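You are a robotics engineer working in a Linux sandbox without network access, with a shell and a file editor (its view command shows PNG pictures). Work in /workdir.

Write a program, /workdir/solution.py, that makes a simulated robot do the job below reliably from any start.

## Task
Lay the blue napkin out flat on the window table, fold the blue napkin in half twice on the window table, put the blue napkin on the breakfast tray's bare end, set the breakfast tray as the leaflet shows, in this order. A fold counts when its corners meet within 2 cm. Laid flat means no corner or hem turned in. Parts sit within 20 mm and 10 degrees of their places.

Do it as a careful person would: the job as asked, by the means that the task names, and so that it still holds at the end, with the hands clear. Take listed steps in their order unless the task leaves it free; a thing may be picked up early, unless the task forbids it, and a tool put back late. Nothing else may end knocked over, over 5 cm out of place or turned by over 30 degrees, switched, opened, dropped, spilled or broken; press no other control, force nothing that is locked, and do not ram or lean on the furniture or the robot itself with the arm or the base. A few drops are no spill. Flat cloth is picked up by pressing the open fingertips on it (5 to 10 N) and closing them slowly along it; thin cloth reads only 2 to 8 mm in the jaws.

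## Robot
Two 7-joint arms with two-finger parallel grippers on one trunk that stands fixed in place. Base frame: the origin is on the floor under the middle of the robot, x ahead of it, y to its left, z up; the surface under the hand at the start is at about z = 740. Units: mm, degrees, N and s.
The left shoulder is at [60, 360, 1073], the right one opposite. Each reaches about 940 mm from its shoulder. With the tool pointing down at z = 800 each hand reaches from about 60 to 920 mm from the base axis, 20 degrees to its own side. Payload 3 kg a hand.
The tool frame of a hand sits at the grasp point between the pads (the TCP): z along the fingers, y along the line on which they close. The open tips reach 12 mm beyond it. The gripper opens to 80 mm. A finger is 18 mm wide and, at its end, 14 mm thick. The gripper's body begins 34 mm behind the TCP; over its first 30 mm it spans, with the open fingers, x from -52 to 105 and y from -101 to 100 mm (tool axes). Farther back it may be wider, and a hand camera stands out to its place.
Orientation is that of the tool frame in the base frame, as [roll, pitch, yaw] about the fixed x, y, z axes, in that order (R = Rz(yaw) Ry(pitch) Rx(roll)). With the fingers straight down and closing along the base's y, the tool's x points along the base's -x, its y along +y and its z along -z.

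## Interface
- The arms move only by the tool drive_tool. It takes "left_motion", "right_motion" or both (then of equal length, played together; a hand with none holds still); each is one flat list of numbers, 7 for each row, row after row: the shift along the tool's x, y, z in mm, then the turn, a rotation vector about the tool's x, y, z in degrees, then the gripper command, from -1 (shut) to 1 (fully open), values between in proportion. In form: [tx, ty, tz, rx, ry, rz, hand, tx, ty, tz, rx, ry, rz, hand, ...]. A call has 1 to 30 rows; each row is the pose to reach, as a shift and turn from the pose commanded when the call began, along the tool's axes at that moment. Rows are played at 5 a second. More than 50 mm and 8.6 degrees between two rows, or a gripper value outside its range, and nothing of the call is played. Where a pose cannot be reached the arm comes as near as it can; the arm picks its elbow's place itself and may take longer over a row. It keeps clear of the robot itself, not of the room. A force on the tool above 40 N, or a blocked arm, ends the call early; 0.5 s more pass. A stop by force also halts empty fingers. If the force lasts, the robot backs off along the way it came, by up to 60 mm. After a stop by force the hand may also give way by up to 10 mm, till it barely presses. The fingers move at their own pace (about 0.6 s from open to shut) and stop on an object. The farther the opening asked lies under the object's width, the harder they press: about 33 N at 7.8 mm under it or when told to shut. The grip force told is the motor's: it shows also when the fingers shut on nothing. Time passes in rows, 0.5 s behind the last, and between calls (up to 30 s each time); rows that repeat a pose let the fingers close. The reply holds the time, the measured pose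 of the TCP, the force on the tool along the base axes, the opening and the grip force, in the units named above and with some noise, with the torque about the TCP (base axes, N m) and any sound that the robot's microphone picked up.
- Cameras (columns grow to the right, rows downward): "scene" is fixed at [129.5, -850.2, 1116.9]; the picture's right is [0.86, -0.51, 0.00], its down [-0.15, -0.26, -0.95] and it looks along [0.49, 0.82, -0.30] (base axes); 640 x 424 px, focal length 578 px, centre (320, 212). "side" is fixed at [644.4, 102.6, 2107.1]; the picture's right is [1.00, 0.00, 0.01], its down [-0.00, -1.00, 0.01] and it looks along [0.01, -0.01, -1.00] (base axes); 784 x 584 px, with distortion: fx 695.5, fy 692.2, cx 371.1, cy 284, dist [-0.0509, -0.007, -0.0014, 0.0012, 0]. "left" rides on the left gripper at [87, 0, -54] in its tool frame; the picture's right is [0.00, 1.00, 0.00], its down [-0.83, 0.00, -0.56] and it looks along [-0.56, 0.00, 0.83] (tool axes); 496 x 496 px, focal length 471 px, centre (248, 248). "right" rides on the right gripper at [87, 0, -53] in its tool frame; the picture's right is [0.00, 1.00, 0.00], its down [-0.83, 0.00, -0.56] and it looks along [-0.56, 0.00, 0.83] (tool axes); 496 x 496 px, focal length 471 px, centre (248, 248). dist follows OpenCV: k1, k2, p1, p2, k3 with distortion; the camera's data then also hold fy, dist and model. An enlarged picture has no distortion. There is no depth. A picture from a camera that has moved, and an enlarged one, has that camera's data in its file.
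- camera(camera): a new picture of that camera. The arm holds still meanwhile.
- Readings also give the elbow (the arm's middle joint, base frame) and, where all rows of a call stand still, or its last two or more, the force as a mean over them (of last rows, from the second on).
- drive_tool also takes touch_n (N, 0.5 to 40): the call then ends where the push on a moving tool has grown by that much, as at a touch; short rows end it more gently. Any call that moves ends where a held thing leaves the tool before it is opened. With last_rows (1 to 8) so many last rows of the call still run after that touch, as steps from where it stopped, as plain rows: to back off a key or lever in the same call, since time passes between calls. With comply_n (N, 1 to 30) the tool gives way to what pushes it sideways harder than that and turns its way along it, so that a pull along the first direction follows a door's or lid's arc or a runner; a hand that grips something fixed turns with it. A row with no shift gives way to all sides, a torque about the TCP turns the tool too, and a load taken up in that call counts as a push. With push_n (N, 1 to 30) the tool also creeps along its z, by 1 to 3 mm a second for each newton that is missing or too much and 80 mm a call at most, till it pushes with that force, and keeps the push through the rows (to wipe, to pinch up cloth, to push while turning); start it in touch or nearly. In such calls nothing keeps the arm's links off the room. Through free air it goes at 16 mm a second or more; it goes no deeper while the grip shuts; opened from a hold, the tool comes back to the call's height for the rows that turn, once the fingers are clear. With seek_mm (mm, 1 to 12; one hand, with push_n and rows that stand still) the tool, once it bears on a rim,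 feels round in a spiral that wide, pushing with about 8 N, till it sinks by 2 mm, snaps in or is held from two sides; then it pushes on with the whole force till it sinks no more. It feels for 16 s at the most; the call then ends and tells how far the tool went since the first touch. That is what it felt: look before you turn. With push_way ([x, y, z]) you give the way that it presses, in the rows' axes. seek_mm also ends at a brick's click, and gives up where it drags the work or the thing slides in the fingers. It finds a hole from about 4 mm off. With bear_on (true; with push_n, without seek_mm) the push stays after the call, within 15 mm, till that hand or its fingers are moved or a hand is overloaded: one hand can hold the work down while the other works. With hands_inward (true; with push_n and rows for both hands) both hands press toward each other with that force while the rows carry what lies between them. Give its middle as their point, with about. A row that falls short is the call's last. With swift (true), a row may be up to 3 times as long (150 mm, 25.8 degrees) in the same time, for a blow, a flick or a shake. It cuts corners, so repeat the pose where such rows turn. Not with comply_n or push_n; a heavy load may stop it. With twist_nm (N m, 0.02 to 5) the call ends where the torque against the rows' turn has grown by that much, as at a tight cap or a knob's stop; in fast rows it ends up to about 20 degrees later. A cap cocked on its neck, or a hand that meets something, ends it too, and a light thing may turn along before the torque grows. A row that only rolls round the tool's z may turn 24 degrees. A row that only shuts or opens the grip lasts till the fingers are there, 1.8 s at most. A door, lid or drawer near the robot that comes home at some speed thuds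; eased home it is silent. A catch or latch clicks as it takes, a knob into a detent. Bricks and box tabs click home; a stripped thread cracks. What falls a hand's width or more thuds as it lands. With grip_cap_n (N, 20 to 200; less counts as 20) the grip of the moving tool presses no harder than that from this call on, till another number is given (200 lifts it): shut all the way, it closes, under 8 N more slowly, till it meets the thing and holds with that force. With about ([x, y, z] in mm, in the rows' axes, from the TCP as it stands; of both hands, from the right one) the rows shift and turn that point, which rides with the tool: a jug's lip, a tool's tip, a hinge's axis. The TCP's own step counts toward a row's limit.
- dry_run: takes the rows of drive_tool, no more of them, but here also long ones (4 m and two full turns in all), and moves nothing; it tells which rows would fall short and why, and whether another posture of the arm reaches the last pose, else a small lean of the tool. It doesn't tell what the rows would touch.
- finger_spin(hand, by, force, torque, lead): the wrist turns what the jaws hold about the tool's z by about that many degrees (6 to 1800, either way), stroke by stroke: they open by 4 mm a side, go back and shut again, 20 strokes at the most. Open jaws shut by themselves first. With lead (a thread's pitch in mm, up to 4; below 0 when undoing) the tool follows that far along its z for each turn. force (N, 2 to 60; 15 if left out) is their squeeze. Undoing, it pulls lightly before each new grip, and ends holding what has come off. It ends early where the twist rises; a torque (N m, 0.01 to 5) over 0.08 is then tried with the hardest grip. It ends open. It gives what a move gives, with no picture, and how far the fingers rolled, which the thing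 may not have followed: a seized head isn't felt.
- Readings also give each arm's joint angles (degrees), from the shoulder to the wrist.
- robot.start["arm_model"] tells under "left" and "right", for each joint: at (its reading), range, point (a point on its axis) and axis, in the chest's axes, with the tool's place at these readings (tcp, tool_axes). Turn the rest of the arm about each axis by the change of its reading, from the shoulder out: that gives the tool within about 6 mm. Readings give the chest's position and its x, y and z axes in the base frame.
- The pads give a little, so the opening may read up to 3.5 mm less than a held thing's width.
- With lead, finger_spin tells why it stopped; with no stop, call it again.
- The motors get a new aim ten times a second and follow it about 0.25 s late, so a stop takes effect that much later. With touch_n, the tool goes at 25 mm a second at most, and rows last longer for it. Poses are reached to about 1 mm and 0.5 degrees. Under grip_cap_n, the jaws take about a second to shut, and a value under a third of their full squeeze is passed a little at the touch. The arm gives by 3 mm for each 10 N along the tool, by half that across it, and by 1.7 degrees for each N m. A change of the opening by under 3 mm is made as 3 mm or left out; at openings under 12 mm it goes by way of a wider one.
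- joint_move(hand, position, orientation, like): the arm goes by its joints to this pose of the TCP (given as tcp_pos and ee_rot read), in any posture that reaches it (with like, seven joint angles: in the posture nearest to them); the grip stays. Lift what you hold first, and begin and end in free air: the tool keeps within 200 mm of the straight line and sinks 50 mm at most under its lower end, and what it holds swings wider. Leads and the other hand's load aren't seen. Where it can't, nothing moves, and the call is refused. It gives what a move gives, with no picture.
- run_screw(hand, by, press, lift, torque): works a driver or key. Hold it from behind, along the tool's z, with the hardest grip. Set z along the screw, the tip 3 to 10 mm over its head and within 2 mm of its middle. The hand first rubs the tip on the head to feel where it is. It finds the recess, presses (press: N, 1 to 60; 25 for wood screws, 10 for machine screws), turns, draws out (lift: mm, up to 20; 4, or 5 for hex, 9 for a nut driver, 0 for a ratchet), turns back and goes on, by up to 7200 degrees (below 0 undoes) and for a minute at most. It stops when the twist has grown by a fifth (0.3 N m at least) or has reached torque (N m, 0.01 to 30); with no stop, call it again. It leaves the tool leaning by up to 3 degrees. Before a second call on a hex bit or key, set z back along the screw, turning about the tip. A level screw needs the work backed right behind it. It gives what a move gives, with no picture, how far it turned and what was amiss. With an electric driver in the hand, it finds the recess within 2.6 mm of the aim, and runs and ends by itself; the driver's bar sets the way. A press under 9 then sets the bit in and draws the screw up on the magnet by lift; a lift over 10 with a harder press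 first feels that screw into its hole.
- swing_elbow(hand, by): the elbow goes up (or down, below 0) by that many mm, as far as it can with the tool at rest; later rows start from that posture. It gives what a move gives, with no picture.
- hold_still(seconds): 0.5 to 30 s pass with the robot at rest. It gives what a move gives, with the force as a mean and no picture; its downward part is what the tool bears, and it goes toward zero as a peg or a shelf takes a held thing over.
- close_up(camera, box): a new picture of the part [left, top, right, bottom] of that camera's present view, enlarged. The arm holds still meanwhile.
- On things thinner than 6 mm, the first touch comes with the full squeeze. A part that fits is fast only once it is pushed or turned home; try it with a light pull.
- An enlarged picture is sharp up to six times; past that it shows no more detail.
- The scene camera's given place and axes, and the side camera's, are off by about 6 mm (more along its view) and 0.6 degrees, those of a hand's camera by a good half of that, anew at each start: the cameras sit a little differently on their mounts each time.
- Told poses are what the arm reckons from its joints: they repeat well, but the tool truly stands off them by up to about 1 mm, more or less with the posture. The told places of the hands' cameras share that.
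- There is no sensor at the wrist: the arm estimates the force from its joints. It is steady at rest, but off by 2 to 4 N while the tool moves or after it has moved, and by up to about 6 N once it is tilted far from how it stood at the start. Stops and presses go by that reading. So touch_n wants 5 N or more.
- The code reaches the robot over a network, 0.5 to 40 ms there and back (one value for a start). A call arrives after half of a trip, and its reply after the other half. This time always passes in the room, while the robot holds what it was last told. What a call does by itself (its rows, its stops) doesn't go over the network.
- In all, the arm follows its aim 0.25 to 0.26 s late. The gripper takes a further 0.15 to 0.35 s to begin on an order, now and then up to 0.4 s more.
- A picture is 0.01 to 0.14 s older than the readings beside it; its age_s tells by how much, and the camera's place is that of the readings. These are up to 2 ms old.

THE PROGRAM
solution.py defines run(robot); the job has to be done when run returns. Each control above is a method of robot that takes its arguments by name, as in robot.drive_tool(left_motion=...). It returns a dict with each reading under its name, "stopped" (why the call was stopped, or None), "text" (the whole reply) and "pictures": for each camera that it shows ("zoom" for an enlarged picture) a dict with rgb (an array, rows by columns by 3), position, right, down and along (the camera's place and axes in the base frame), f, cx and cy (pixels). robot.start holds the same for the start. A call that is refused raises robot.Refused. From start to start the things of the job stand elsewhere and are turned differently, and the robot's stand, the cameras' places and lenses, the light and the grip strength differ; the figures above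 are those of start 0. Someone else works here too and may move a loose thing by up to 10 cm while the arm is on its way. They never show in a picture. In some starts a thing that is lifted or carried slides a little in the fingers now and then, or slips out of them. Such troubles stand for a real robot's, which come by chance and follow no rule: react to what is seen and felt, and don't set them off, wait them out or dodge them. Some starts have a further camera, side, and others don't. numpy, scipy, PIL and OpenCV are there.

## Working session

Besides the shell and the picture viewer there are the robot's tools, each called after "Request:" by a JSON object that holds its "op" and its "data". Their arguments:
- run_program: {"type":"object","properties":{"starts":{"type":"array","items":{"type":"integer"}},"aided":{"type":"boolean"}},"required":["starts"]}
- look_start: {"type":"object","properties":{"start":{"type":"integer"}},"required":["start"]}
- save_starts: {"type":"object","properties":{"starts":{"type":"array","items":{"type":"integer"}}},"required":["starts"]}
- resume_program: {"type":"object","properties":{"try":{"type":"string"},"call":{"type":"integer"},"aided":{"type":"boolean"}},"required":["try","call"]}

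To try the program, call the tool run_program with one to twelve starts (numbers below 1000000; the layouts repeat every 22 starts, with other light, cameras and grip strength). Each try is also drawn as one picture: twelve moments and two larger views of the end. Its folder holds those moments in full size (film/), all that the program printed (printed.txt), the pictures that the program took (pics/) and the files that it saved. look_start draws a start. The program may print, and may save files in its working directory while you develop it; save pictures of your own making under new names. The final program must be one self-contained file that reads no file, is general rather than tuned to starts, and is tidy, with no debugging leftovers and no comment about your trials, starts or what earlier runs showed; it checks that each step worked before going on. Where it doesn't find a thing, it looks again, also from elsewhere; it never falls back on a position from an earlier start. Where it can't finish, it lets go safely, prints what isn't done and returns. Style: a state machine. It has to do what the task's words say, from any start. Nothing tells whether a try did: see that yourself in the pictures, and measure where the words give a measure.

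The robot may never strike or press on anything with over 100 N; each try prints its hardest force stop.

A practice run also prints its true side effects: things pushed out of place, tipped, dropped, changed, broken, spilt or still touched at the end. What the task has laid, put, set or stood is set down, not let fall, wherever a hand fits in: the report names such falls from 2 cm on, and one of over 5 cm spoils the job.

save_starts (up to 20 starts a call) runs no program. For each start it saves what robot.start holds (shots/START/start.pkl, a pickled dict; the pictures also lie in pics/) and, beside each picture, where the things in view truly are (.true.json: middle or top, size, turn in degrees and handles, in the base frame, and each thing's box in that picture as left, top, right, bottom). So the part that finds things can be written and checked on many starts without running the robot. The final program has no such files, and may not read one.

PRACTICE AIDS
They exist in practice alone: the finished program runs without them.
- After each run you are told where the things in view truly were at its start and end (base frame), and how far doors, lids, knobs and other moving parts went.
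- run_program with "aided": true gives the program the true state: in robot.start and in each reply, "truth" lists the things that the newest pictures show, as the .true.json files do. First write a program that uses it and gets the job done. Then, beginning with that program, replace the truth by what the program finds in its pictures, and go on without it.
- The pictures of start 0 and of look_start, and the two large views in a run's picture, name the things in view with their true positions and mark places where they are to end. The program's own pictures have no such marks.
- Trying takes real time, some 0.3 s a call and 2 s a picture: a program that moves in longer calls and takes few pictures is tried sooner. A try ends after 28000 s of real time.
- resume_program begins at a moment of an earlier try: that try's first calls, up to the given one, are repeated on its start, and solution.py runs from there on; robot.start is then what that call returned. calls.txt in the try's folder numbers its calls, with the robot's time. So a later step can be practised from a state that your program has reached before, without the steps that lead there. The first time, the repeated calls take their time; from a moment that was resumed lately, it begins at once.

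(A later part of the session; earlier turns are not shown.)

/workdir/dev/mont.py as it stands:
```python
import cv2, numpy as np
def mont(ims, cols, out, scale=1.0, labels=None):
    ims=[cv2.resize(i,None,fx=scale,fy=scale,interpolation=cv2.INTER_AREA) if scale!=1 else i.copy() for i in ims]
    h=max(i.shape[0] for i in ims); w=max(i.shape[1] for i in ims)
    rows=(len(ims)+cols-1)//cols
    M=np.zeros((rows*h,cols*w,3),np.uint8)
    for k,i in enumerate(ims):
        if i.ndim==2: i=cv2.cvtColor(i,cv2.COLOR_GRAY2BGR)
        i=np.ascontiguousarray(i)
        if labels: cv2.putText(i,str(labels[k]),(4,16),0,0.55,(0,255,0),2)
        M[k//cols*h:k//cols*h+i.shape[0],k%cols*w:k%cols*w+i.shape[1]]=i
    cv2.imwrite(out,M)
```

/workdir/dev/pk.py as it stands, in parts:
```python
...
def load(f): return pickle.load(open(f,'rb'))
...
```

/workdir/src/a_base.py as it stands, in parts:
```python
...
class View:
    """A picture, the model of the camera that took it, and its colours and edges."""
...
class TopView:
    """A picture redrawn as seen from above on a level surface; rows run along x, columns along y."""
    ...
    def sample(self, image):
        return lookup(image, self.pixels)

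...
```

```bash
cd /workdir; python dev/sum.py 019; grep -h taut runs/019_*/log.txt | sed -E 's/ L\[.*\] w([0-9.]+) fz-?[0-9]+ R\[.*\] w([0-9.]+) fz-?[0-9]+ .*/ w\1 \2/' | cut -c1-120; python dev/at.py 019 8 0.55 "LOOK.*open 0\.[6-9]|LOOK.*open 1" o
```

```text
0 |#12 11s L.17(146x131) draw278w99 |#28 41s L.27(201x138) draw329w94 |#44 70s L.29(125x181) draw353w56 draw428w162 SB:a hand has not come down on |#66 112s L.43(291x145) draw244w102 |#82 142s L.22(226x101) draw349w80 |#98 171s L.32(242x140) 210,87 draw325w72 |#114 200s L.34(221x162) draw329w85 |#130 231s L.31(257x128)
1 |#12 10s L.21(137x152) draw365w63 |#28 43s L.36(236x149) draw343w65 |#44 73s L.31(247x128) 215,70 draw359w96 side158 open.37 SB:no pl |#72 127s L.38(157x240) 224,30 draw335w92 |#88 160s L.31(240x142) miss SB:the pinch has missed |#95 171s L.3(235x143) draw363w84 side109 open.3 taut248 toward.84 |#133 248s L.76(264x322) slid.97 |#140 262s L.98(329x326)FLAT |#151 288s F1g7,21(328x157) |#162 321s F2g24,28,32,36,61,68(179x161)
2 |#12 11s L.2(138x138) draw314w98 |#28 42s L.3(232x155) draw389w93 side165 open.58 miss taut249 toward.92 |#73 132s L.84(272x326) slid.99 |#80 145s L.99(330x327)FLAT |#93 174s F1g18,38(346x54) 261,85 223,-96 draw257w103 |#109 207s L.22(175x127) draw305w87 |#125 236s L.36(238x152)
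3 |#12 12s L.21(160x142) draw391w99 side232 open.61 taut288 toward.8 |#50 90s L.69(223x328) slid.98 |#57 103s L.98(331x327) 325,1 329,-90 320,91 313,-179 SB: has slipped out |#70 134s L.35(244x144) draw257w100 |#87 167s L.29(193x170) draw252w102 |#103 197s L.27(216x126) draw380w96 side109 open.28 SB:no pl |#131 249s L.28(112x256)
4 |#12 11s L.2(149x158) draw293w100 |#28 41s L.23(192x135) draw384w95 side132 open.53 taut254 toward.91 |#65 116s L.82(271x326) slid.99 |#72 129s L.99(331x327)FLAT |#83 156s F1g10,11(332x155) |#94 185s F2g2,4,5,11,11,13(168x152) TRAYg4,12,13,13,14,22
5 |#12 10s L.2(157x135) draw301w97 |#28 40s L.29(190x154) draw391w90 side191 open.59 taut250 toward.9 |#65 115s L.83(271x326) slid.98 |#72 128s L.99(329x326)FLAT |#83 154s F1g10,45(330x153) |#94 188s F2g9,17,18,21,26,37(169x158) TRAYg7,14,20,21,23,33
6 |#12 12s L.2(141x141) draw373w94 |#28 42s L.32(257x124) draw376w96 side162 open.54 taut250 toward.92 |#66 117s L.84(272x326) slid.97 |#73 130s L.97(330x324) 324,91 320,-179 274,1 272,-91 SB:a hand has not come down on |#79 148s L.97(332x325) 326,91 322,-179 274,1 274,-91 SB: has not come along: stopped in ro |#93 171s L.87(286x110) 233,98 SB:a hand has not come down on |#98 176s L.87(298x115) 232,98 draw347w89 |#114 208s L.33(215x170) miss SB:the pinch has missed |#121 218s L.33(206x172) draw336w78 |#137 248s L.3(239x124)
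7 |#12 11s L.21(135x146) draw400w100 side109 open.31 SB:no pl |#40 66s L.3(120x258) draw253w93 |#57 102s L.21(145x157) draw321w91 |#73 135s L.31(221x130) draw389w100 side193 open.59 miss taut257 toward.88 |#118 225s L.79(267x323) slid.97 |#125 239s L.97(327x326)
8 |#12 10s L.2(118x156) draw361w94 |#28 40s L.34(298x127) draw379w96 side177 open.58 miss taut246 toward.89 |#73 127s L.81(272x323) slid.98 |#80 140s L.98(328x327) 328,0 330,-92 302,90 276,-180 taut258 toward.9 |#94 170s L.79(265x327) slid.97 |#101 184s L.97(329x328) 318,-1 326,-91 302,90 275,-179 taut268 toward.88 |#117 216s L.82(269x329) slid.96 |#124 230s L.96(330x329)
9 |#12 11s L.2(117x166) draw305w99 |#28 41s L.34(195x185) draw383w95 side157 open.59 taut261 toward.91 |#65 117s L.83(271x327) slid.99 |#72 130s L.99(331x329)FLAT |#83 158s F1g9,11(326x156) |#94 196s F2g10,11,14,20,24,30(165x156) TRAYg14,16,20,23,23,30
10 |#12 13s L.2(133x145) draw323w97 |#28 42s L.29(212x135) draw336w93 |#44 71s L.35(252x139) draw387w98 side182 open.54 miss taut247 toward.91 |#89 159s L.82(268x322) slid.95 |#96 172s L.95(326x322) 312,90 280,0 280,-93 206,-175 SB:a hand has not come down on |#101 184s L.95(324x313) 277,0 SB:a hand has not come down on |#105 188s L.95(324x313) 277,0 SB:a hand has not come down on |#109 192s L.95(324x313) 277,0 SB:a hand has not come down on |#113 195s L.95(324x313) 277,0 draw392w98 side106 open.38 taut242 toward.81 |#150 273s L.75(263x304) slid.96 |#157 291s L.96(327x322)
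11 |#12 11s L.21(128x157) draw381w91 |#28 42s L.35(256x139) draw375w96 side134 open.26 SB:no pl |#56 100s L.28(125x256) draw325w97 |#72 132s L.31(231x169) draw381w102 side173 open.58 taut250 toward.93 |#109 207s L.86(276x326) slid.99 |#116 220s L.99(329x326)FLAT |#127 254s F1g11,15(324x158) |#138 280s F2g14,15,16,17,17,24(176x156) TRAYg11,18,18,20,22,25
#128 234s taut 248 [-0.6  1.1  1.6 -0.2  0.5  6.2] w2.7 2.3
#84 146s taut 247 [-0.4  1.6  2.1  0.8  1.8  5.2] w2.1 1.8
#145 260s taut 242 [-0.2  2.2  1.7  1.3  2.4] w2.1 2.1
#104 195s taut 250 [-0.8 -0.2 -0.   0.2  4.5] w2.2 2.2
#68 119s taut 249 [-0.7 -0.3 -0.3 -0.2  0.8  1.9] w2.1 2.4
#45 77s taut 288 [1.3 0.6 0.8 1.8 0.8 1.7] w2.1 2.6
#60 104s taut 254 [1.  0.7 0.  1.5 6. ] w2.0 2.0
#60 103s taut 250 [ 0.2 -0.3  0.4  0.6  3.4] w2.0 1.7
#61 105s taut 250 [2.2 1.5 1.6 1.2 3.3 4.2] w2.3 2.3
#113 212s taut 257 [-1.  -0.7 -0.8 -0.6  0.8  5. ] w2.2 2.0
#68 114s taut 246 [-0.8 -1.  -0.8 -0.6 -0.4  3.3] w2.0 2.4
#89 158s taut 258 [-0.5  0.3  3.3] w2.4 2.4
#112 204s taut 268 [ 0.  -0.5  1.9  1.2  4.8] w2.4 2.0
#60 104s taut 261 [1.  0.6 0.9 2.8 6.6] w2.3 2.0
35
```

View /workdir/view/a.png

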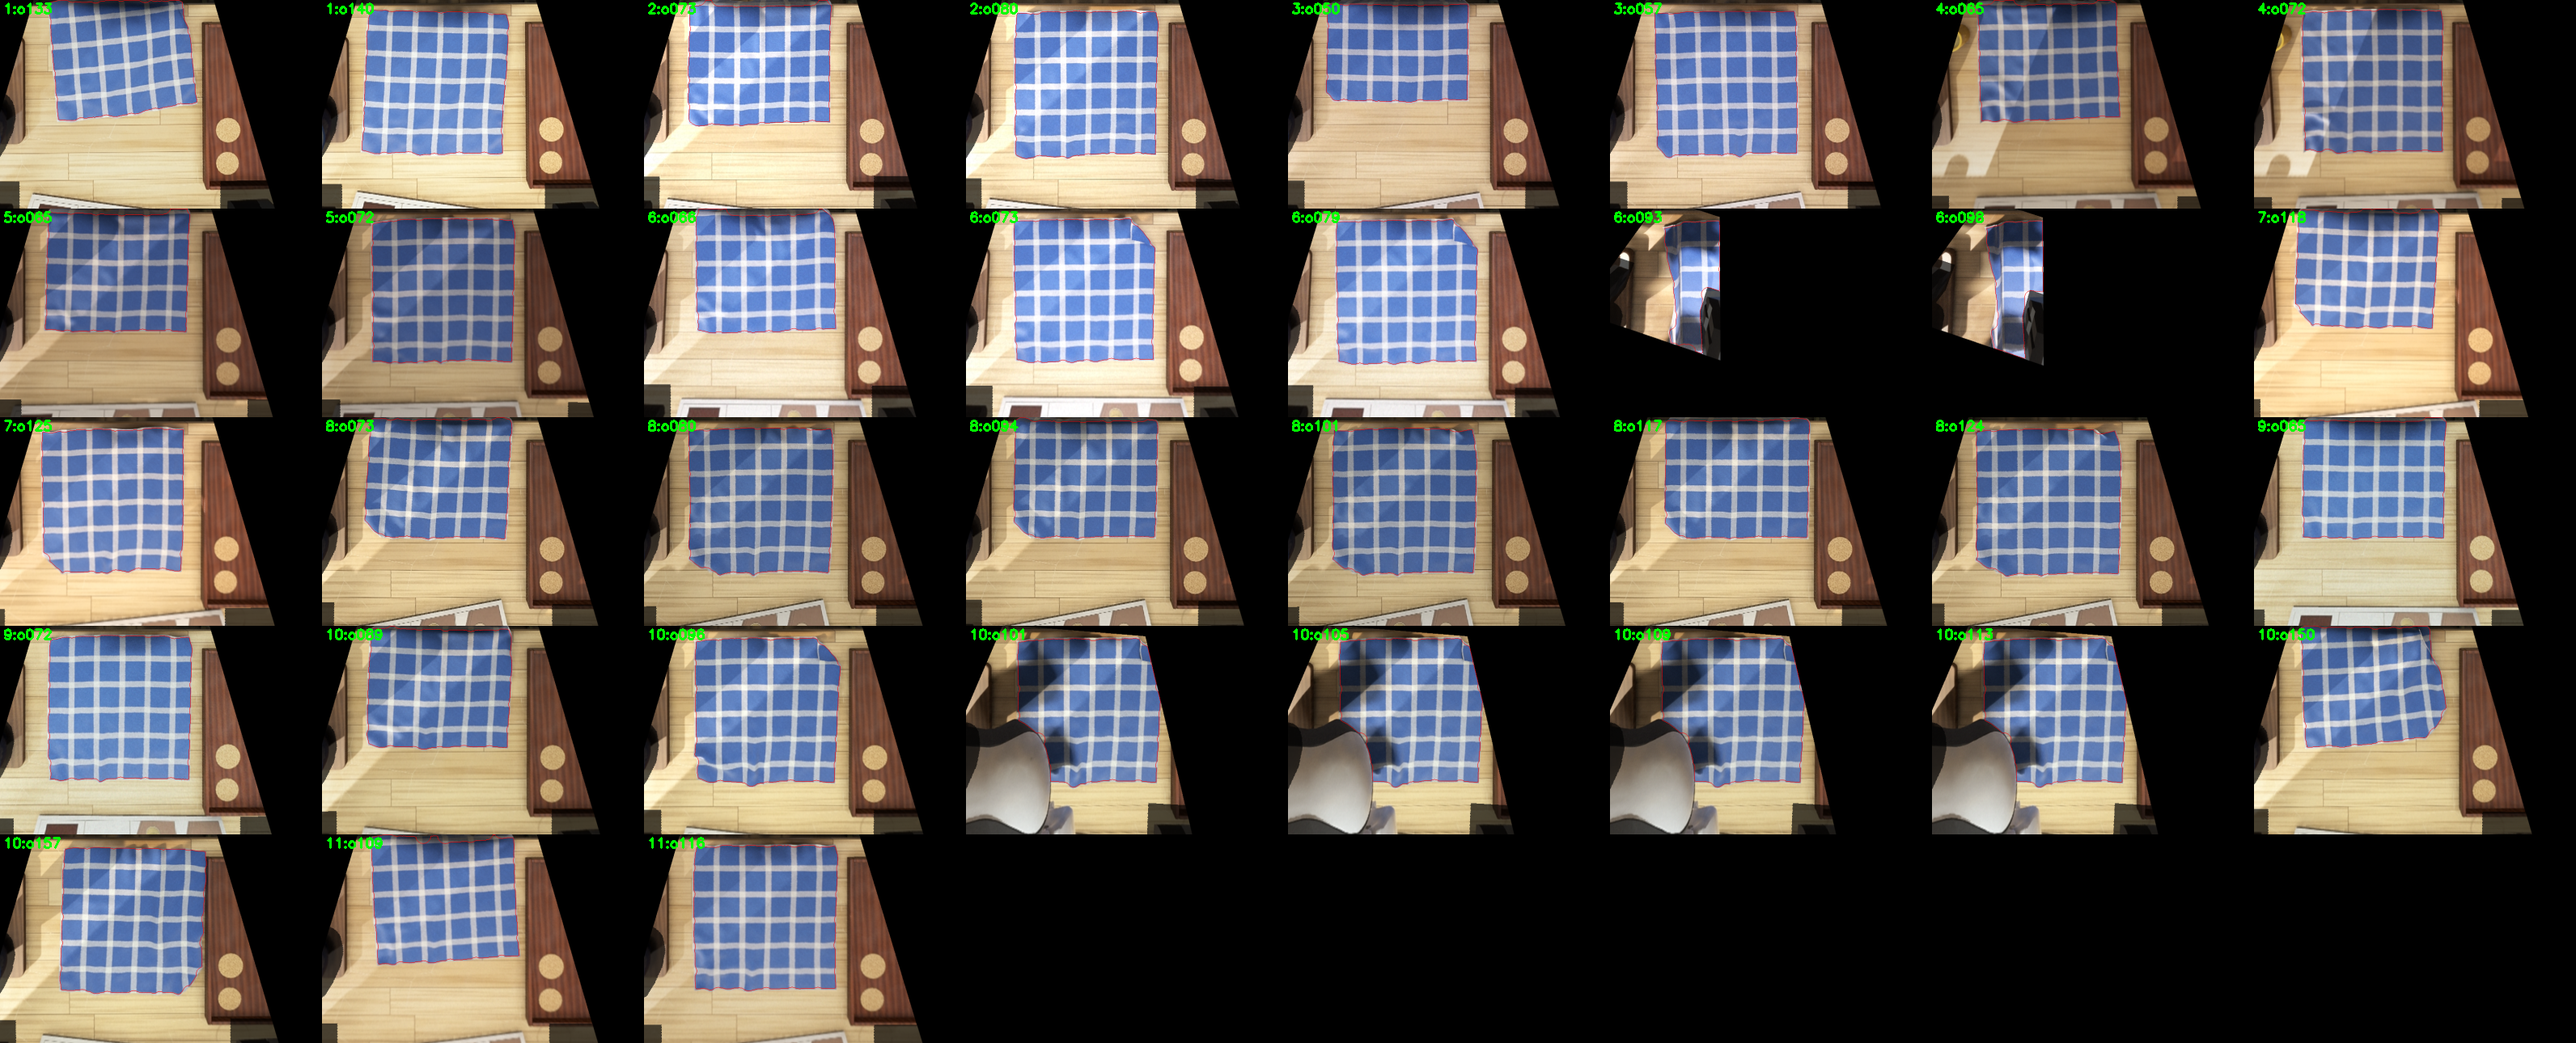

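```bash
cd /workdir; for s in 8 7 6; do echo == $s; grep -E "taut|toward|slid |side |opened|pinched" runs/019_start$s/log.txt | tail -$([ $s = 8 ] && echo 16 || echo 9) | sed -E 's/\[[-0-9. ]+\] L/L/; s/ fz-?[0-9]+//g' | cut -c1-175; done; python - <<'E'
import pickle,cv2,numpy as np,sys
sys.path.insert(0,'dev'); from mont import mont
exec(open('src/a_base.py').read())
ims=[];lab=[]
for s,n,xy in [(8,73,(770,-90)),(8,80,(850,-90)),(8,101,(850,-90)),(8,124,(850,-90)),(7,125,(850,-90)),(3,57,(850,-90)),(6,73,(560,200)),(10,96,(560,270)),(8,124,(560,200)),(10,157,(850,280))]:
    d=pickle.load(open(f'runs/019_start{s}/p{n:03d}_left.pkl','rb')); v=View(d['pic']); t=TopView(v,(xy[0]-70,xy[1]-70),(xy[0]+70,xy[1]+70),741,0.4)
    im=t.sample(v.rgb)[...,::-1].copy()
    for c in [t_ for t_ in d['truth'] if t_['name']=='blue napkin'][0]['own_corners']: cv2.circle(im,(int((c[1]-xy[1]+70)/.4),int((c[0]-xy[0]+70)/.4)),4,(0,0,255),1)
    ims.append(im); lab.append(f'{s}:{n}')
mont(ims,5,'view/a.png',1,lab)
E
```

```text
== 8
#42 66s pinched 48.0 L[851 274 876|-40] w2.0 R[685 54 774|79] w2.4 | 710 181 741, 554 74 741, 692 123 755, 851 255 853 open 0.43
#42 66s side 177 742 43
#44 74s opened L[820 201 850|-3] w2.0 R[819 -84 850|116] w2.4 | 776 -16 741, 777 -80 743, 586 113 741, 828 191 823 open 0.58
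#54 91s pinched 48.0 L[825 222 850|-3] w2.0 R[643 111 774|79] w0.0 | 782 8 741, 778 -80 741, 606 119 741, 830 199 833 open 0.66
#61 103s pinched 48.0 L[825 222 850|-3] w2.0 R[664 114 774|85] w2.4 | 783 13 741, 778 -80 743, 648 109 749, 830 199 833 open 0.63
#68 114s taut 246 L[719 185 1084|53] w2.0 R[720 -67 1085|141] w2.4 | 713 220 796, 702 -73 802, 718 -85 1061, 739 174 1072 open 0.14
#69 119s laid toward L[505 183 768|54] w2.0 R[503 -64 769|141] w2.4 | 794 203 742, 748 -92 743, 493 -80 746, 519 173 745 open 0.89
#77 136s slid L[815 179 754|-50] w0.0 R[785 -60 755|50] w0.0 | 871 209 741, 824 -83 743, 538 -117 741, 533 213 741 open 0.98
#85 151s pinched 48.0 L[583 174 775|-128] w2.4 R[584 -76 775|131] w2.0 | 867 207 741, 824 -86 743, 570 -89 757, 575 177 745 open 0.89
#89 158s taut 258 L[720 190 1085|-129] w2.4 R[719 -72 1085|131] w2.4 | 727 237 798, 711 -64 802, 711 -86 1068, 719 193 1054 open 0.13
#90 163s laid toward L[504 190 769|-128] w2.4 R[505 -71 768|131] w2.0 | 791 216 741, 751 -80 743, 493 -85 753, 496 191 739 open 0.9
#98 179s slid L[814 179 754|-50] w0.0 R[816 -60 754|-10] w0.0 | 872 210 741, 827 -84 743, 538 -114 741, 535 207 741 open 0.97
#106 195s pinched 48.0 L[586 168 775|-128] w2.4 R[582 -72 775|132] w2.0 | 871 212 741, 827 -84 743, 568 -86 758, 578 174 747 open 0.91
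#112 204s taut 268 L[719 195 1084|-127] w2.4 R[720 -77 1084|133] w2.0 | 758 266 812, 704 -35 791, 719 -94 1054, 718 201 1056 open 0.11
#113 209s laid toward L[506 195 768|-127] w2.4 R[505 -77 768|132] w2.0 | 790 237 741, 757 -63 743, 497 -93 737, 498 201 740 open 0.88
#121 225s slid L[815 180 754|-50] w0.0 R[815 -60 754|-10] w0.0 | 873 213 741, 826 -83 748, 540 -116 751, 538 203 741 open 0.96
== 7
#78 143s pinched 48.0 L[646 170 775|-45] w2.2 R[470 -268 1120|0] w80.0 | 670 111 766, 626 172 757, 921 168 741, 816 81 741 open 0.28
#87 165s pinched 48.0 L[850 275 875|-40] w2.2 R[700 49 774|87] w2.4 | 678 143 742, 835 268 853, 688 156 741, 566 46 741 open 0.47
#87 165s side 193 760 44
#89 172s opened L[820 200 849|-7] w2.2 R[819 -82 849|121] w2.4 | 578 100 741, 809 191 826, 776 -23 741, 771 -110 741 open 0.59
#99 189s pinched 48.0 L[825 220 850|-7] w2.2 R[639 100 773|79] w0.0 | 594 112 741, 813 203 833, 786 3 741, 778 -103 741 open 0.68
#106 201s pinched 48.0 L[825 220 850|-7] w2.2 R[658 100 774|80] w2.0 | 644 109 749, 812 203 833, 786 5 741, 778 -101 741 open 0.64
#113 212s taut 257 L[719 190 1085|47] w2.2 R[719 -70 1085|134] w2.0 | 710 -76 1057, 722 169 1071, 731 201 797, 701 -101 817 open 0.16
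#114 217s laid toward L[506 189 768|48] w2.2 R[507 -71 767|134] w2.0 | 491 -76 742, 505 168 754, 787 199 741, 741 -84 741 open 0.88
#122 234s slid L[815 179 754|-50] w0.0 R[814 -61 755|-10] w0.0 | 538 -122 749, 530 207 748, 867 204 741, 831 -78 741 open 0.97
== 6
#44 78s opened L[822 201 850|-7] w2.3 R[822 -86 851|120] w8.5 | 603 109 741, 808 -92 741, 762 -2 741, 828 188 828 open 0.54
#54 94s pinched 48.0 L[827 222 850|-7] w2.3 R[666 108 773|82] w2.1 | 653 112 751, 813 -87 741, 769 18 741, 832 201 832 open 0.61
#61 105s taut 250 L[722 186 1085|48] w2.3 R[722 -71 1086|136] w2.3 | 714 -70 1045, 712 -57 779, 727 255 809, 739 176 1070 open 0.14
#62 110s laid toward L[507 182 767|48] w2.3 R[507 -69 767|136] w1.8 | 492 -70 728, 796 -98 741, 790 231 742, 521 172 749 open 0.92
#70 125s slid L[817 177 753|-50] w0.0 R[816 -62 755|10] w0.0 | 536 -110 742, 868 -105 741, 866 222 741, 581 165 745 open 0.97
#85 163s pinched 48.0 L[569 -50 776|-18] w1.8 R[843 -42 775|198] w2.1 | 544 -67 747, 855 -61 754, 866 223 741, 583 163 744 open 0.84
#103 182s pinched 48.0 L[592 -45 776|-37] w2.1 R[811 -62 878|181] w80.0 | 580 -57 749, 852 -94 741, 861 219 741, 581 153 745 open 0.82
#119 216s pinched 48.0 L[636 124 774|-53] w0.0 R[470 -270 1120|-0] w80.0 | 818 97 741, 712 126 743, 595 107 741, 666 200 741 open 0.33
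#126 227s pinched 48.0 L[656 123 776|-77] w2.1 R[470 -271 1121|-0] w80.0 | 820 96 741, 712 128 745, 640 119 752, 669 199 744 open 0.3
```

View /workdir/view/a.png

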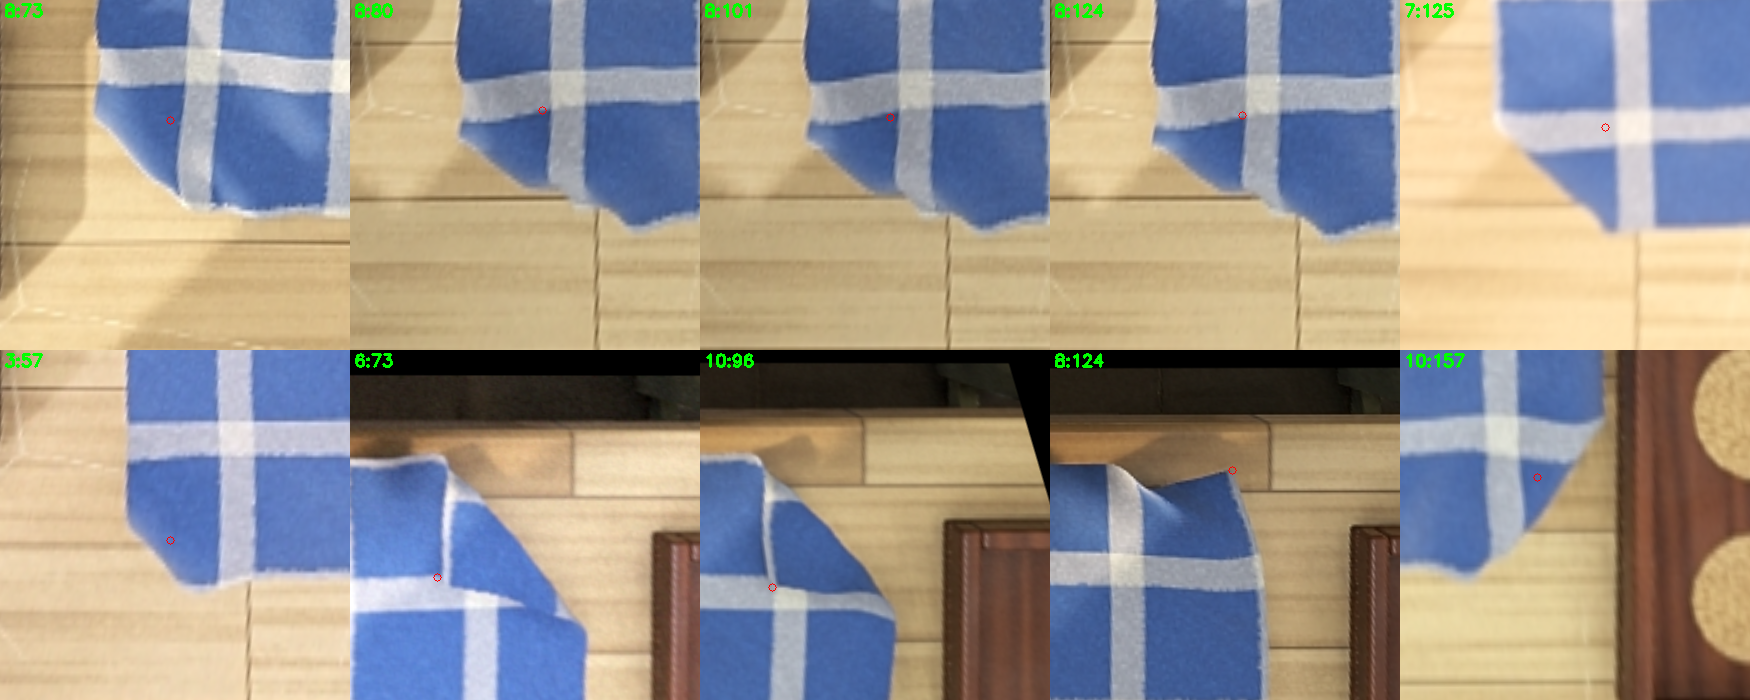

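```bash
cd /workdir && ls && wc -l src/*.py dev/*.py && cat src/a_base.py src/b_arms.py
```

```text
dev
old
pics
runs
shots
solution.py
src
start0
view
   231 src/a_base.py
   186 src/b_arms.py
   131 src/c_cloth.py
   180 src/d_parts.py
   302 src/e_table.py
   329 src/f_drape.py
   173 src/h_job.py
    20 dev/at.py
    25 dev/col.py
    25 dev/ct.py
    20 dev/data.py
    39 dev/dbg.py
    17 dev/exp.py
   172 dev/exp009.py
    16 dev/exp013.py
    48 dev/expa.py
    23 dev/expc.py
    53 dev/fake.py
    31 dev/fing.py
    17 dev/fitt.py
    23 dev/fk.py
    45 dev/fx.py
    49 dev/harness.py
   111 dev/lib.py
     5 dev/mk.py
    12 dev/mont.py
     6 dev/new.py
    12 dev/pk.py
    20 dev/prof.py
    12 dev/show.py
    13 dev/srch.py
    24 dev/sum.py
    16 dev/t.py
     6 dev/trayt.py
     8 dev/truth.py
  2400 total
import itertools
from collections import Counter, namedtuple
from functools import cached_property

import cv2
import numpy as np
from scipy import ndimage, optimize
from scipy.spatial import distance
from scipy.spatial.transform import Rotation

HANDS = ("left", "right")
SIDE = {"left": 1.0, "right": -1.0}
OTHER = {"left": "right", "right": "left"}
TABLE = 740.0


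class Setback(Exception):
    """A step has not come out as it should."""


# ---------------------------------------------------------------- geometry

def vec(*values):
    return np.array(values, float)


def norm(v):
    return float(np.linalg.norm(v))


def unit(v):
    return np.asarray(v, float) / max(norm(v), 1e-9)


def units(vectors):
    return vectors / (np.linalg.norm(vectors, axis=-1, keepdims=True) + 1e-9)


def heading(degrees):
    return vec(np.cos(np.radians(degrees)), np.sin(np.radians(degrees)))


def azimuth(v):
    return float(np.degrees(np.arctan2(v[1], v[0])))


def across(v):
    return vec(-v[1], v[0])


def wrap(angle, period=360.0):
    return (angle + period / 2) % period - period / 2


def at(xy, z):
    return vec(xy[0], xy[1], z)


def ramp(values, low, high):
    return np.clip((values - low) / (high - low), 0, 1)


def ring(xy, radius, z, count=16):
    angles = np.linspace(0, 2 * np.pi, count, endpoint=False)
    return np.c_[xy[0] + radius * np.cos(angles), xy[1] + radius * np.sin(angles), np.full(count, z)]


def block(xs, ys, zs):
    return np.array(list(itertools.product(xs, ys, zs)), float)


def spin(degrees):
    c, s = heading(degrees)
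    return np.array([(c, -s, 0), (s, c, 0), (0, 0, 1)])


def slope(direction):
    """The angle of a unit vector from the vertical, as a horizontal vector."""
    return unit(direction[:2]) * np.degrees(np.arccos(np.clip(direction[2], -1, 1)))


class Pose:
    """A hand pose: the fingers point down, roll by `yaw` about the vertical (0: they
    close along y, the camera is on the robot's side) and then lean by |lean| degrees
    toward the horizontal direction `lean`."""

    DOWN = np.diag([-1.0, 1.0, -1.0])

    def __init__(self, p, yaw=0.0, lean=(0.0, 0.0)):
        self.p = np.array(p, float)
        self.yaw = float(yaw)
        self.lean = np.array(lean, float)

    @staticmethod
    def swing(lean):
        return Rotation.from_rotvec([lean[1], -lean[0], 0.0], degrees=True).as_matrix()

    @classmethod
    def from_axes(cls, p, axes, near_yaw):
        lean = -slope(-axes[:, 2])
        yaw = azimuth(-(cls.swing(lean).T @ axes)[:, 0])
        return cls(p, near_yaw + wrap(yaw - near_yaw), lean)

    @cached_property
    def axes(self):
        return self.swing(self.lean) @ spin(self.yaw) @ self.DOWN

    def carry(self, points):
        """Points of the tool frame in the base frame."""
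        return self.p + points @ self.axes.T

    def moved(self, shift):
        return Pose(self.p + shift, self.yaw, self.lean)

    def raised(self, height):
        return self.moved(vec(0, 0, height))

    def placed(self, p):
        return Pose(p, self.yaw, self.lean)

    def toward(self, other, t):
        return Pose(self.p + (other.p - self.p) * t, self.yaw + (other.yaw - self.yaw) * t,
                    self.lean + (other.lean - self.lean) * t)


def climb(score, start, steps, rounds=5, count=150):
    """The arguments near `start` with the highest score, by a narrowing random search
    that begins with the rows of `steps` as its strides."""
    random = np.random.default_rng(0)
    offset, scatter = np.zeros(len(steps)), np.eye(len(steps))
    for size in [4 * count] + [count] * (rounds - 1):
        tries = np.vstack([offset, random.multivariate_normal(offset, scatter, size)])
        scores = score(start + tries @ steps)
        leaders = tries[np.argsort(-scores)[:count // 10]]
        scatter = 0.25 * scatter + 0.75 * np.cov(leaders.T)
        offset = leaders[0]
    return start + offset @ steps, float(scores.max())


# ---------------------------------------------------------------- pictures

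def disc(radius):
    return cv2.getStructuringElement(cv2.MORPH_ELLIPSE, (2 * radius + 1, 2 * radius + 1))


def lookup(image, pixels):
    return cv2.remap(image, np.ascontiguousarray(pixels, np.float32), None, cv2.INTER_LINEAR)


def largest_patch(mask):
    labels, _ = ndimage.label(mask)
    return labels == 1 + np.argmax(np.bincount(labels.ravel(), minlength=2)[1:])


class View:
    """A picture, the model of the camera that took it, and its colours and edges."""

    def __init__(self, picture, shift=0.0):
        self.rgb = picture["rgb"]
        self.origin = np.array(picture["position"], float) + shift
        self.axes = np.array([picture["right"], picture["down"], picture["along"]], float)
        self.focal = float(picture["f"])
        self.centre = vec(picture["cx"], picture["cy"]) - 0.5
        self.size = vec(self.rgb.shape[1], self.rgb.shape[0])
        self.free = np.ones(self.rgb.shape[:2], np.float32)
        red, green, blue = cv2.split(np.log(cv2.GaussianBlur(self.rgb.astype(np.float32), (0, 0), 0.7) + 6))
        warm, pale = red - green, green - blue
        self.colours = {
            "yellow": ramp(pale - warm, 0.18, 0.36),
            "brown": ramp(warm, 0.2, 0.3) * ramp(pale, 0.3, 0.42) * ramp(pale - warm, 0.42, 0.28),
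            "white": ramp(np.abs(warm + pale), 0.44, 0.24),
            "blue": ramp(-warm - pale, -0.05, 0.2),
            "red": ramp(warm - pale, 0.0, 0.1),
            "cork": ramp(pale - warm, 0.0, 0.1),
        }
        self.channels = cv2.merge([(red + green + blue) / 3, 1.5 * warm, 1.5 * pale])
        self.fields = {}

    def pixels(self, points):
        local = (np.asarray(points, float) - self.origin) @ self.axes.T
        return local[..., :2] / np.maximum(local[..., 2:], 1.0) * self.focal + self.centre

    def scale(self, point):
        """Pixels to the millimetre at that point."""
        return self.focal / norm(point - self.origin)

    def hide(self, body):
        """Leaves out the part of the picture that a convex body (a cloud of points) covers."""
        if ((body - self.origin) @ self.axes[2]).min() > 20:
            cv2.fillConvexPoly(self.free, cv2.convexHull(self.pixels(body).astype(np.int32)), 0.0)

    def field(self, blur):
        """Each pixel's edge direction, as a doubled angle, scaled to 1 on the crest of an edge."""
        if blur not in self.fields:
            smooth = cv2.GaussianBlur(self.channels, (0, 0), 0.7)
            du, dv = (cv2.Sobel(smooth, cv2.CV_32F, *order) / 8 for order in ((1, 0), (0, 1)))
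            crest = cv2.dilate((du * du + dv * dv).sum(2), disc(2)) + 0.02 ** 2
            field = cv2.merge([(du * du - dv * dv).sum(2) / crest, (2 * du * dv).sum(2) / crest])
            self.fields[blur] = cv2.GaussianBlur(field, (0, 0), blur) * np.float32(np.hypot(1, blur))
        return self.fields[blur]

    def edge_match(self, points, normals, blur):
        """How well each row of outline points lies on edges of the picture. The normals are
        those of the planes through the camera that touch the outline there."""
        pixels = self.pixels(points)
        u, v = np.moveaxis(units(normals @ self.axes[:2].T), -1, 0)
        field, free = lookup(self.field(blur), pixels), lookup(self.free, pixels) * normals.any(-1)
        match = field[..., 0] * (u * u - v * v) + field[..., 1] * 2 * u * v
        return (match * free).sum(1) / np.maximum(free.sum(1), 0.5 * free.shape[1])

    def colour_match(self, points, colour):
        pixels = self.pixels(points)
        free = lookup(self.free, pixels)
        return (lookup(self.colours[colour], pixels) * free).sum(1) / np.maximum(free.sum(1), 0.4 * free.shape[1])


class TopView:
    """A picture redrawn as seen from above on a level surface; rows run along x, columns along y."""

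    def __init__(self, view, low, high, z, cell=1.0):
        self.low, self.cell = np.array(low, float), cell
        self.xy = np.moveaxis(np.mgrid[low[0]:high[0]:cell, low[1]:high[1]:cell], 0, -1)
        self.pixels = view.pixels(np.dstack([self.xy, np.full(self.xy.shape[:2], z)]))
        self.seen = self.sample(view.free) > 0.99

    def sample(self, image):
        return lookup(image, self.pixels)

    def value(self, grid, xy):
        index = (np.atleast_2d(xy) - self.low) / self.cell
        return ndimage.map_coordinates(grid.astype(np.float32), np.moveaxis(index, -1, 0), order=0)


# ---------------------------------------------------------------- arms

FINGER_EDGE = np.array([(7.2, 13, 11.2), (7.2, 0, 11.2), (5.3, 0, 12.2), (2.0, 0, 12.6), (1.7, 0, 10.7), (-2.5, 0, 12.6),
                        (-6.3, 0, 12.2), (-8.5, 0, 10.7), (-9.6, 0, 8.8), (-9.9, 0, 6.1), (-6.6, 0, 2.2),
                        (-9.2, 0, 1.6), (-9.0, 0, -5.2)])
HAND_BODY = np.vstack([block((-26, -13, 0, 13, 26), np.linspace(-102, 102, 15), (-34,)),
                       block((-33, 33), np.linspace(-102, 102, 15), (-46, -70)),
                       block((-52,), (-15, 15), (-42, -70)),
                       [(x, y, z) for x, z in ((50, -50), (70, -50), (80, -43), (90, -36), (98, -47), (105, -57), (84, -72))
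                        for y in (-22, 0, 22)]])


def finger(opening, side, margin=0.0):
    """Points on a finger, in the tool frame."""
    wide = (-10 - margin, 0, 10 + margin)
    return np.vstack([block(wide, side * (opening / 2 + vec(-margin, thick + margin)), (z,))
                      for z, thick in ((12 + margin, 14), (0, 16), (-12, 20), (-24, 24), (-34, 27))])


class Arms:
    """Both arms: readings, reach and smooth moves through waypoints."""

    WRIST_BACK, WRIST_ASIDE, STRETCH = 207.0, 88.0, 703.0
    ROW_TURN = 8.0
    ROLL_RANGE = (-112.0, 202.0)

    def __init__(self, robot):
        self.robot = robot
        self.now = dict(robot.start)
        self.shoulder = {h: vec(60, 360 * SIDE[h], 1073) for h in HANDS}
        for hand, model in robot.start.get("arm_model", {}).items():
            self.shoulder[hand] = vec(*model["point"][0]) + robot.start["chest position"]
        self.mount_error = {h: np.zeros(3) for h in HANDS}
        self.finger_views = {h: [] for h in HANDS}
        self.opening = {h: 0.0 if self.now[h + "_grip_force"] > 5 else self.width(h) for h in HANDS}

    def call(self, control, **arguments):
        reply = getattr(self.robot, control)(**arguments)
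        self.now.update(reply)
        return reply

    def look(self, hand, area=None):
        """A picture of the hand's camera; with `area`, one enlarged to the box around these points."""
        pose = self.pose(hand)
        shift = pose.axes @ self.mount_error[hand]
        view = View(self.call("camera", camera=hand)["pictures"][hand], shift)
        if area is not None:
            pixels = np.clip(view.pixels(area), 0, view.size)
            box = [int(n) for n in (*pixels.min(0), *pixels.max(0))]
            if min(box[2] - box[0], box[3] - box[1]) > 60:
                view = View(self.call("close_up", camera=hand, box=box)["pictures"]["zoom"], shift)
        for side in (-1, 1):
            view.hide(pose.carry(finger(self.width(hand), side, 1.5)))
        return view

    def calibrate(self, hand):
        """Finds how far the camera sits off its told place, from where it sees the open fingertips."""
        pose = self.pose(hand)
        self.finger_views[hand].append((View(self.call("camera", camera=hand)["pictures"][hand]), pose))
        pieces = [(a + (b - a) * t + vec(0, self.width(hand) / 2, 0), b - a) for a, b in zip(FINGER_EDGE, FINGER_EDGE[1:])
                  for t in np.arange(0.5, norm(b - a)) / norm(b - a)]
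        points, tangents = (np.vstack([part, part * (1, -1, 1)]) for part in map(np.array, zip(*pieces)))

        def score(errors, blur):
            total = 0
            for view, seen_from in self.finger_views[hand]:
                edge = seen_from.carry(points - errors[:, None])
                total += view.edge_match(edge, np.cross(edge - view.origin, tangents @ seen_from.axes.T), blur)
            return total / len(self.finger_views[hand])

        error = np.zeros(3)
        for blur, stride in ((6, 3.5), (2, 1.2), (0.7, 0.4)):
            error, match = climb(lambda errors: score(errors, blur), error, np.eye(3) * stride, rounds=7, count=200)
        if match > 0.3:
            self.mount_error[hand] = error
        return match

    def width(self, hand):
        return float(self.now[hand + "_width"])

    def force(self, hand):
        return np.array(self.now[hand + "_force"], float)

    def bearing(self, hand, p):
        return azimuth(p[:2] - self.shoulder[hand][:2])

    def pose(self, hand):
        p = np.array(self.now[hand + "_tcp_pos"], float)
        axes = Rotation.from_euler("xyz", self.now[hand + "_ee_rot"], degrees=True).as_matrix()
        wrist_roll = self.now[hand + "_joint angles"][6]
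        return Pose.from_axes(p, axes, self.bearing(hand, p) + SIDE[hand] * wrist_roll)

    def stretch(self, hand, pose):
        """The distance from shoulder to wrist that the pose asks for."""
        fingers = pose.axes[:, 2]
        arm = pose.p - self.WRIST_BACK * fingers - self.shoulder[hand]
        along = arm @ fingers
        return float(np.hypot(along, norm(arm - along * fingers) - self.WRIST_ASIDE))

    def can_roll(self, hand, pose):
        roll = SIDE[hand] * (self.bearing(hand, pose.p) - pose.yaw)
        return self.ROLL_RANGE[0] <= roll <= self.ROLL_RANGE[1]

    def reachable(self, hand, pose):
        return self.stretch(hand, pose) <= self.STRETCH and self.can_roll(hand, pose)

    def apart(self, one, other):
        """Whether two hands, with their wrists, have room beside each other in these poses."""
        wrists = [pose.p - np.outer((150, 200, 250), pose.axes[:, 2]) for pose in (one, other)]
        bodies = [pose.carry(HAND_BODY) for pose in (one, other)]
        return (distance.cdist(*wrists).min() > 195 and distance.cdist(*bodies).min() > 25
                and min(distance.cdist(wrists[0], bodies[1]).min(), distance.cdist(wrists[1], bodies[0]).min()) > 95)

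    def within_reach(self, hand, pose):
        """The pose, leant outward as far as the arm needs to get there."""
        outward = heading(self.bearing(hand, pose.p))

        def leant(angle):
            return Pose(pose.p, pose.yaw, pose.lean + outward * angle)

        def excess(angle):
            return self.stretch(hand, leant(angle)) - self.STRETCH - 3

        if excess(0) <= 0:
            return pose
        most = max(5.0, 55.0 - pose.lean @ outward)
        return leant(optimize.brentq(excess, 0, most, xtol=0.05) if excess(most) < 0 else most)

    def rows_along(self, routes, speed, ease):
        """Cuts the routes into rows of bounded length; the hands pass their waypoints together."""
        hands = list(routes)
        fine = {h: [self.pose(h)] for h in hands}
        last = {h: fine[h][0] for h in hands}
        for leg in range(max(len(route) for route in routes.values())):
            ends = {h: routes[h][min(leg, len(routes[h]) - 1)] for h in hands}
            count = 1 + int(max(max(norm(ends[h].p - last[h].p) / 8, abs(ends[h].yaw - last[h].yaw) / 2,
                                    norm(ends[h].lean - last[h].lean) / 2) for h in hands))
            for h in hands:
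                fine[h] += [self.within_reach(h, last[h].toward(ends[h], (i + 1) / count))
                            for i in range(count)]
            last = ends
        cost = np.max([[max(norm(b.p - a.p) / (speed / 5),
                            (abs(b.yaw - a.yaw) ** 2 + norm(b.lean - a.lean) ** 2) ** 0.5 / (self.ROW_TURN - 0.8))
                        for a, b in zip(fine[h], fine[h][1:])] for h in hands], 0)
        done = np.concatenate([[0], np.cumsum(cost + 1e-9)])
        count = max(1, int(np.ceil(done[-1])) + ease)
        index = np.arange(count)
        weights = np.minimum(1, np.minimum(index + 1, count - index) / (ease + 1))
        while weights.sum() < done[-1]:
            weights = np.insert(weights, len(weights) // 2, 1.0)
        marks = np.interp(np.cumsum(weights) / weights.sum() * done[-1], done, np.arange(len(done)))
        lower = np.minimum(marks.astype(int), len(done) - 2)
        return {h: [fine[h][i].toward(fine[h][i + 1], m - i) for i, m in zip(lower, marks)] for h in hands}

    def play(self, rows, openings, **options):
        """Plays poses and openings row by row; gives the reason of an early stop, if any."""
        count = len(next(iter(rows.values())))
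        for first in range(0, count, 30):
            motions = {}
            for hand, poses in rows.items():
                here = self.pose(hand)
                numbers = []
                for pose, opening in zip(poses[first:first + 30], openings[hand][first:first + 30]):
                    turn = Rotation.from_matrix(here.axes.T @ pose.axes).as_rotvec(degrees=True)
                    numbers += [*(here.axes.T @ (pose.p - here.p)), *turn, np.clip(opening / 40 - 1, -1, 1)]
                    self.opening[hand] = opening
                motions[hand + "_motion"] = [float(n) for n in numbers]
            reply = self.call("drive_tool", **motions, **options)
            if reply["stopped"]:
                return reply["stopped"]
        return None

    def move(self, routes, speed=220.0, ease=1, opening=None, dwell=0, **options):
        """Moves one or both hands through their waypoints. `opening` maps a hand to the
        width that it takes on the way."""
        rows = self.rows_along(routes, speed, ease)
        rows = {h: poses + poses[-1:] * dwell for h, poses in rows.items()}
        openings = {h: [(opening or {}).get(h, self.opening[h])] * len(rows[h]) for h in rows}
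        return self.play(rows, openings, **options)

    def grip(self, hands, widths, **options):
        """Steps the jaws of the given hands through the widths, standing still."""
        rows = {h: [self.pose(h)] * len(widths) for h in hands}
        return self.play(rows, {h: list(widths) for h in hands}, **options)
```

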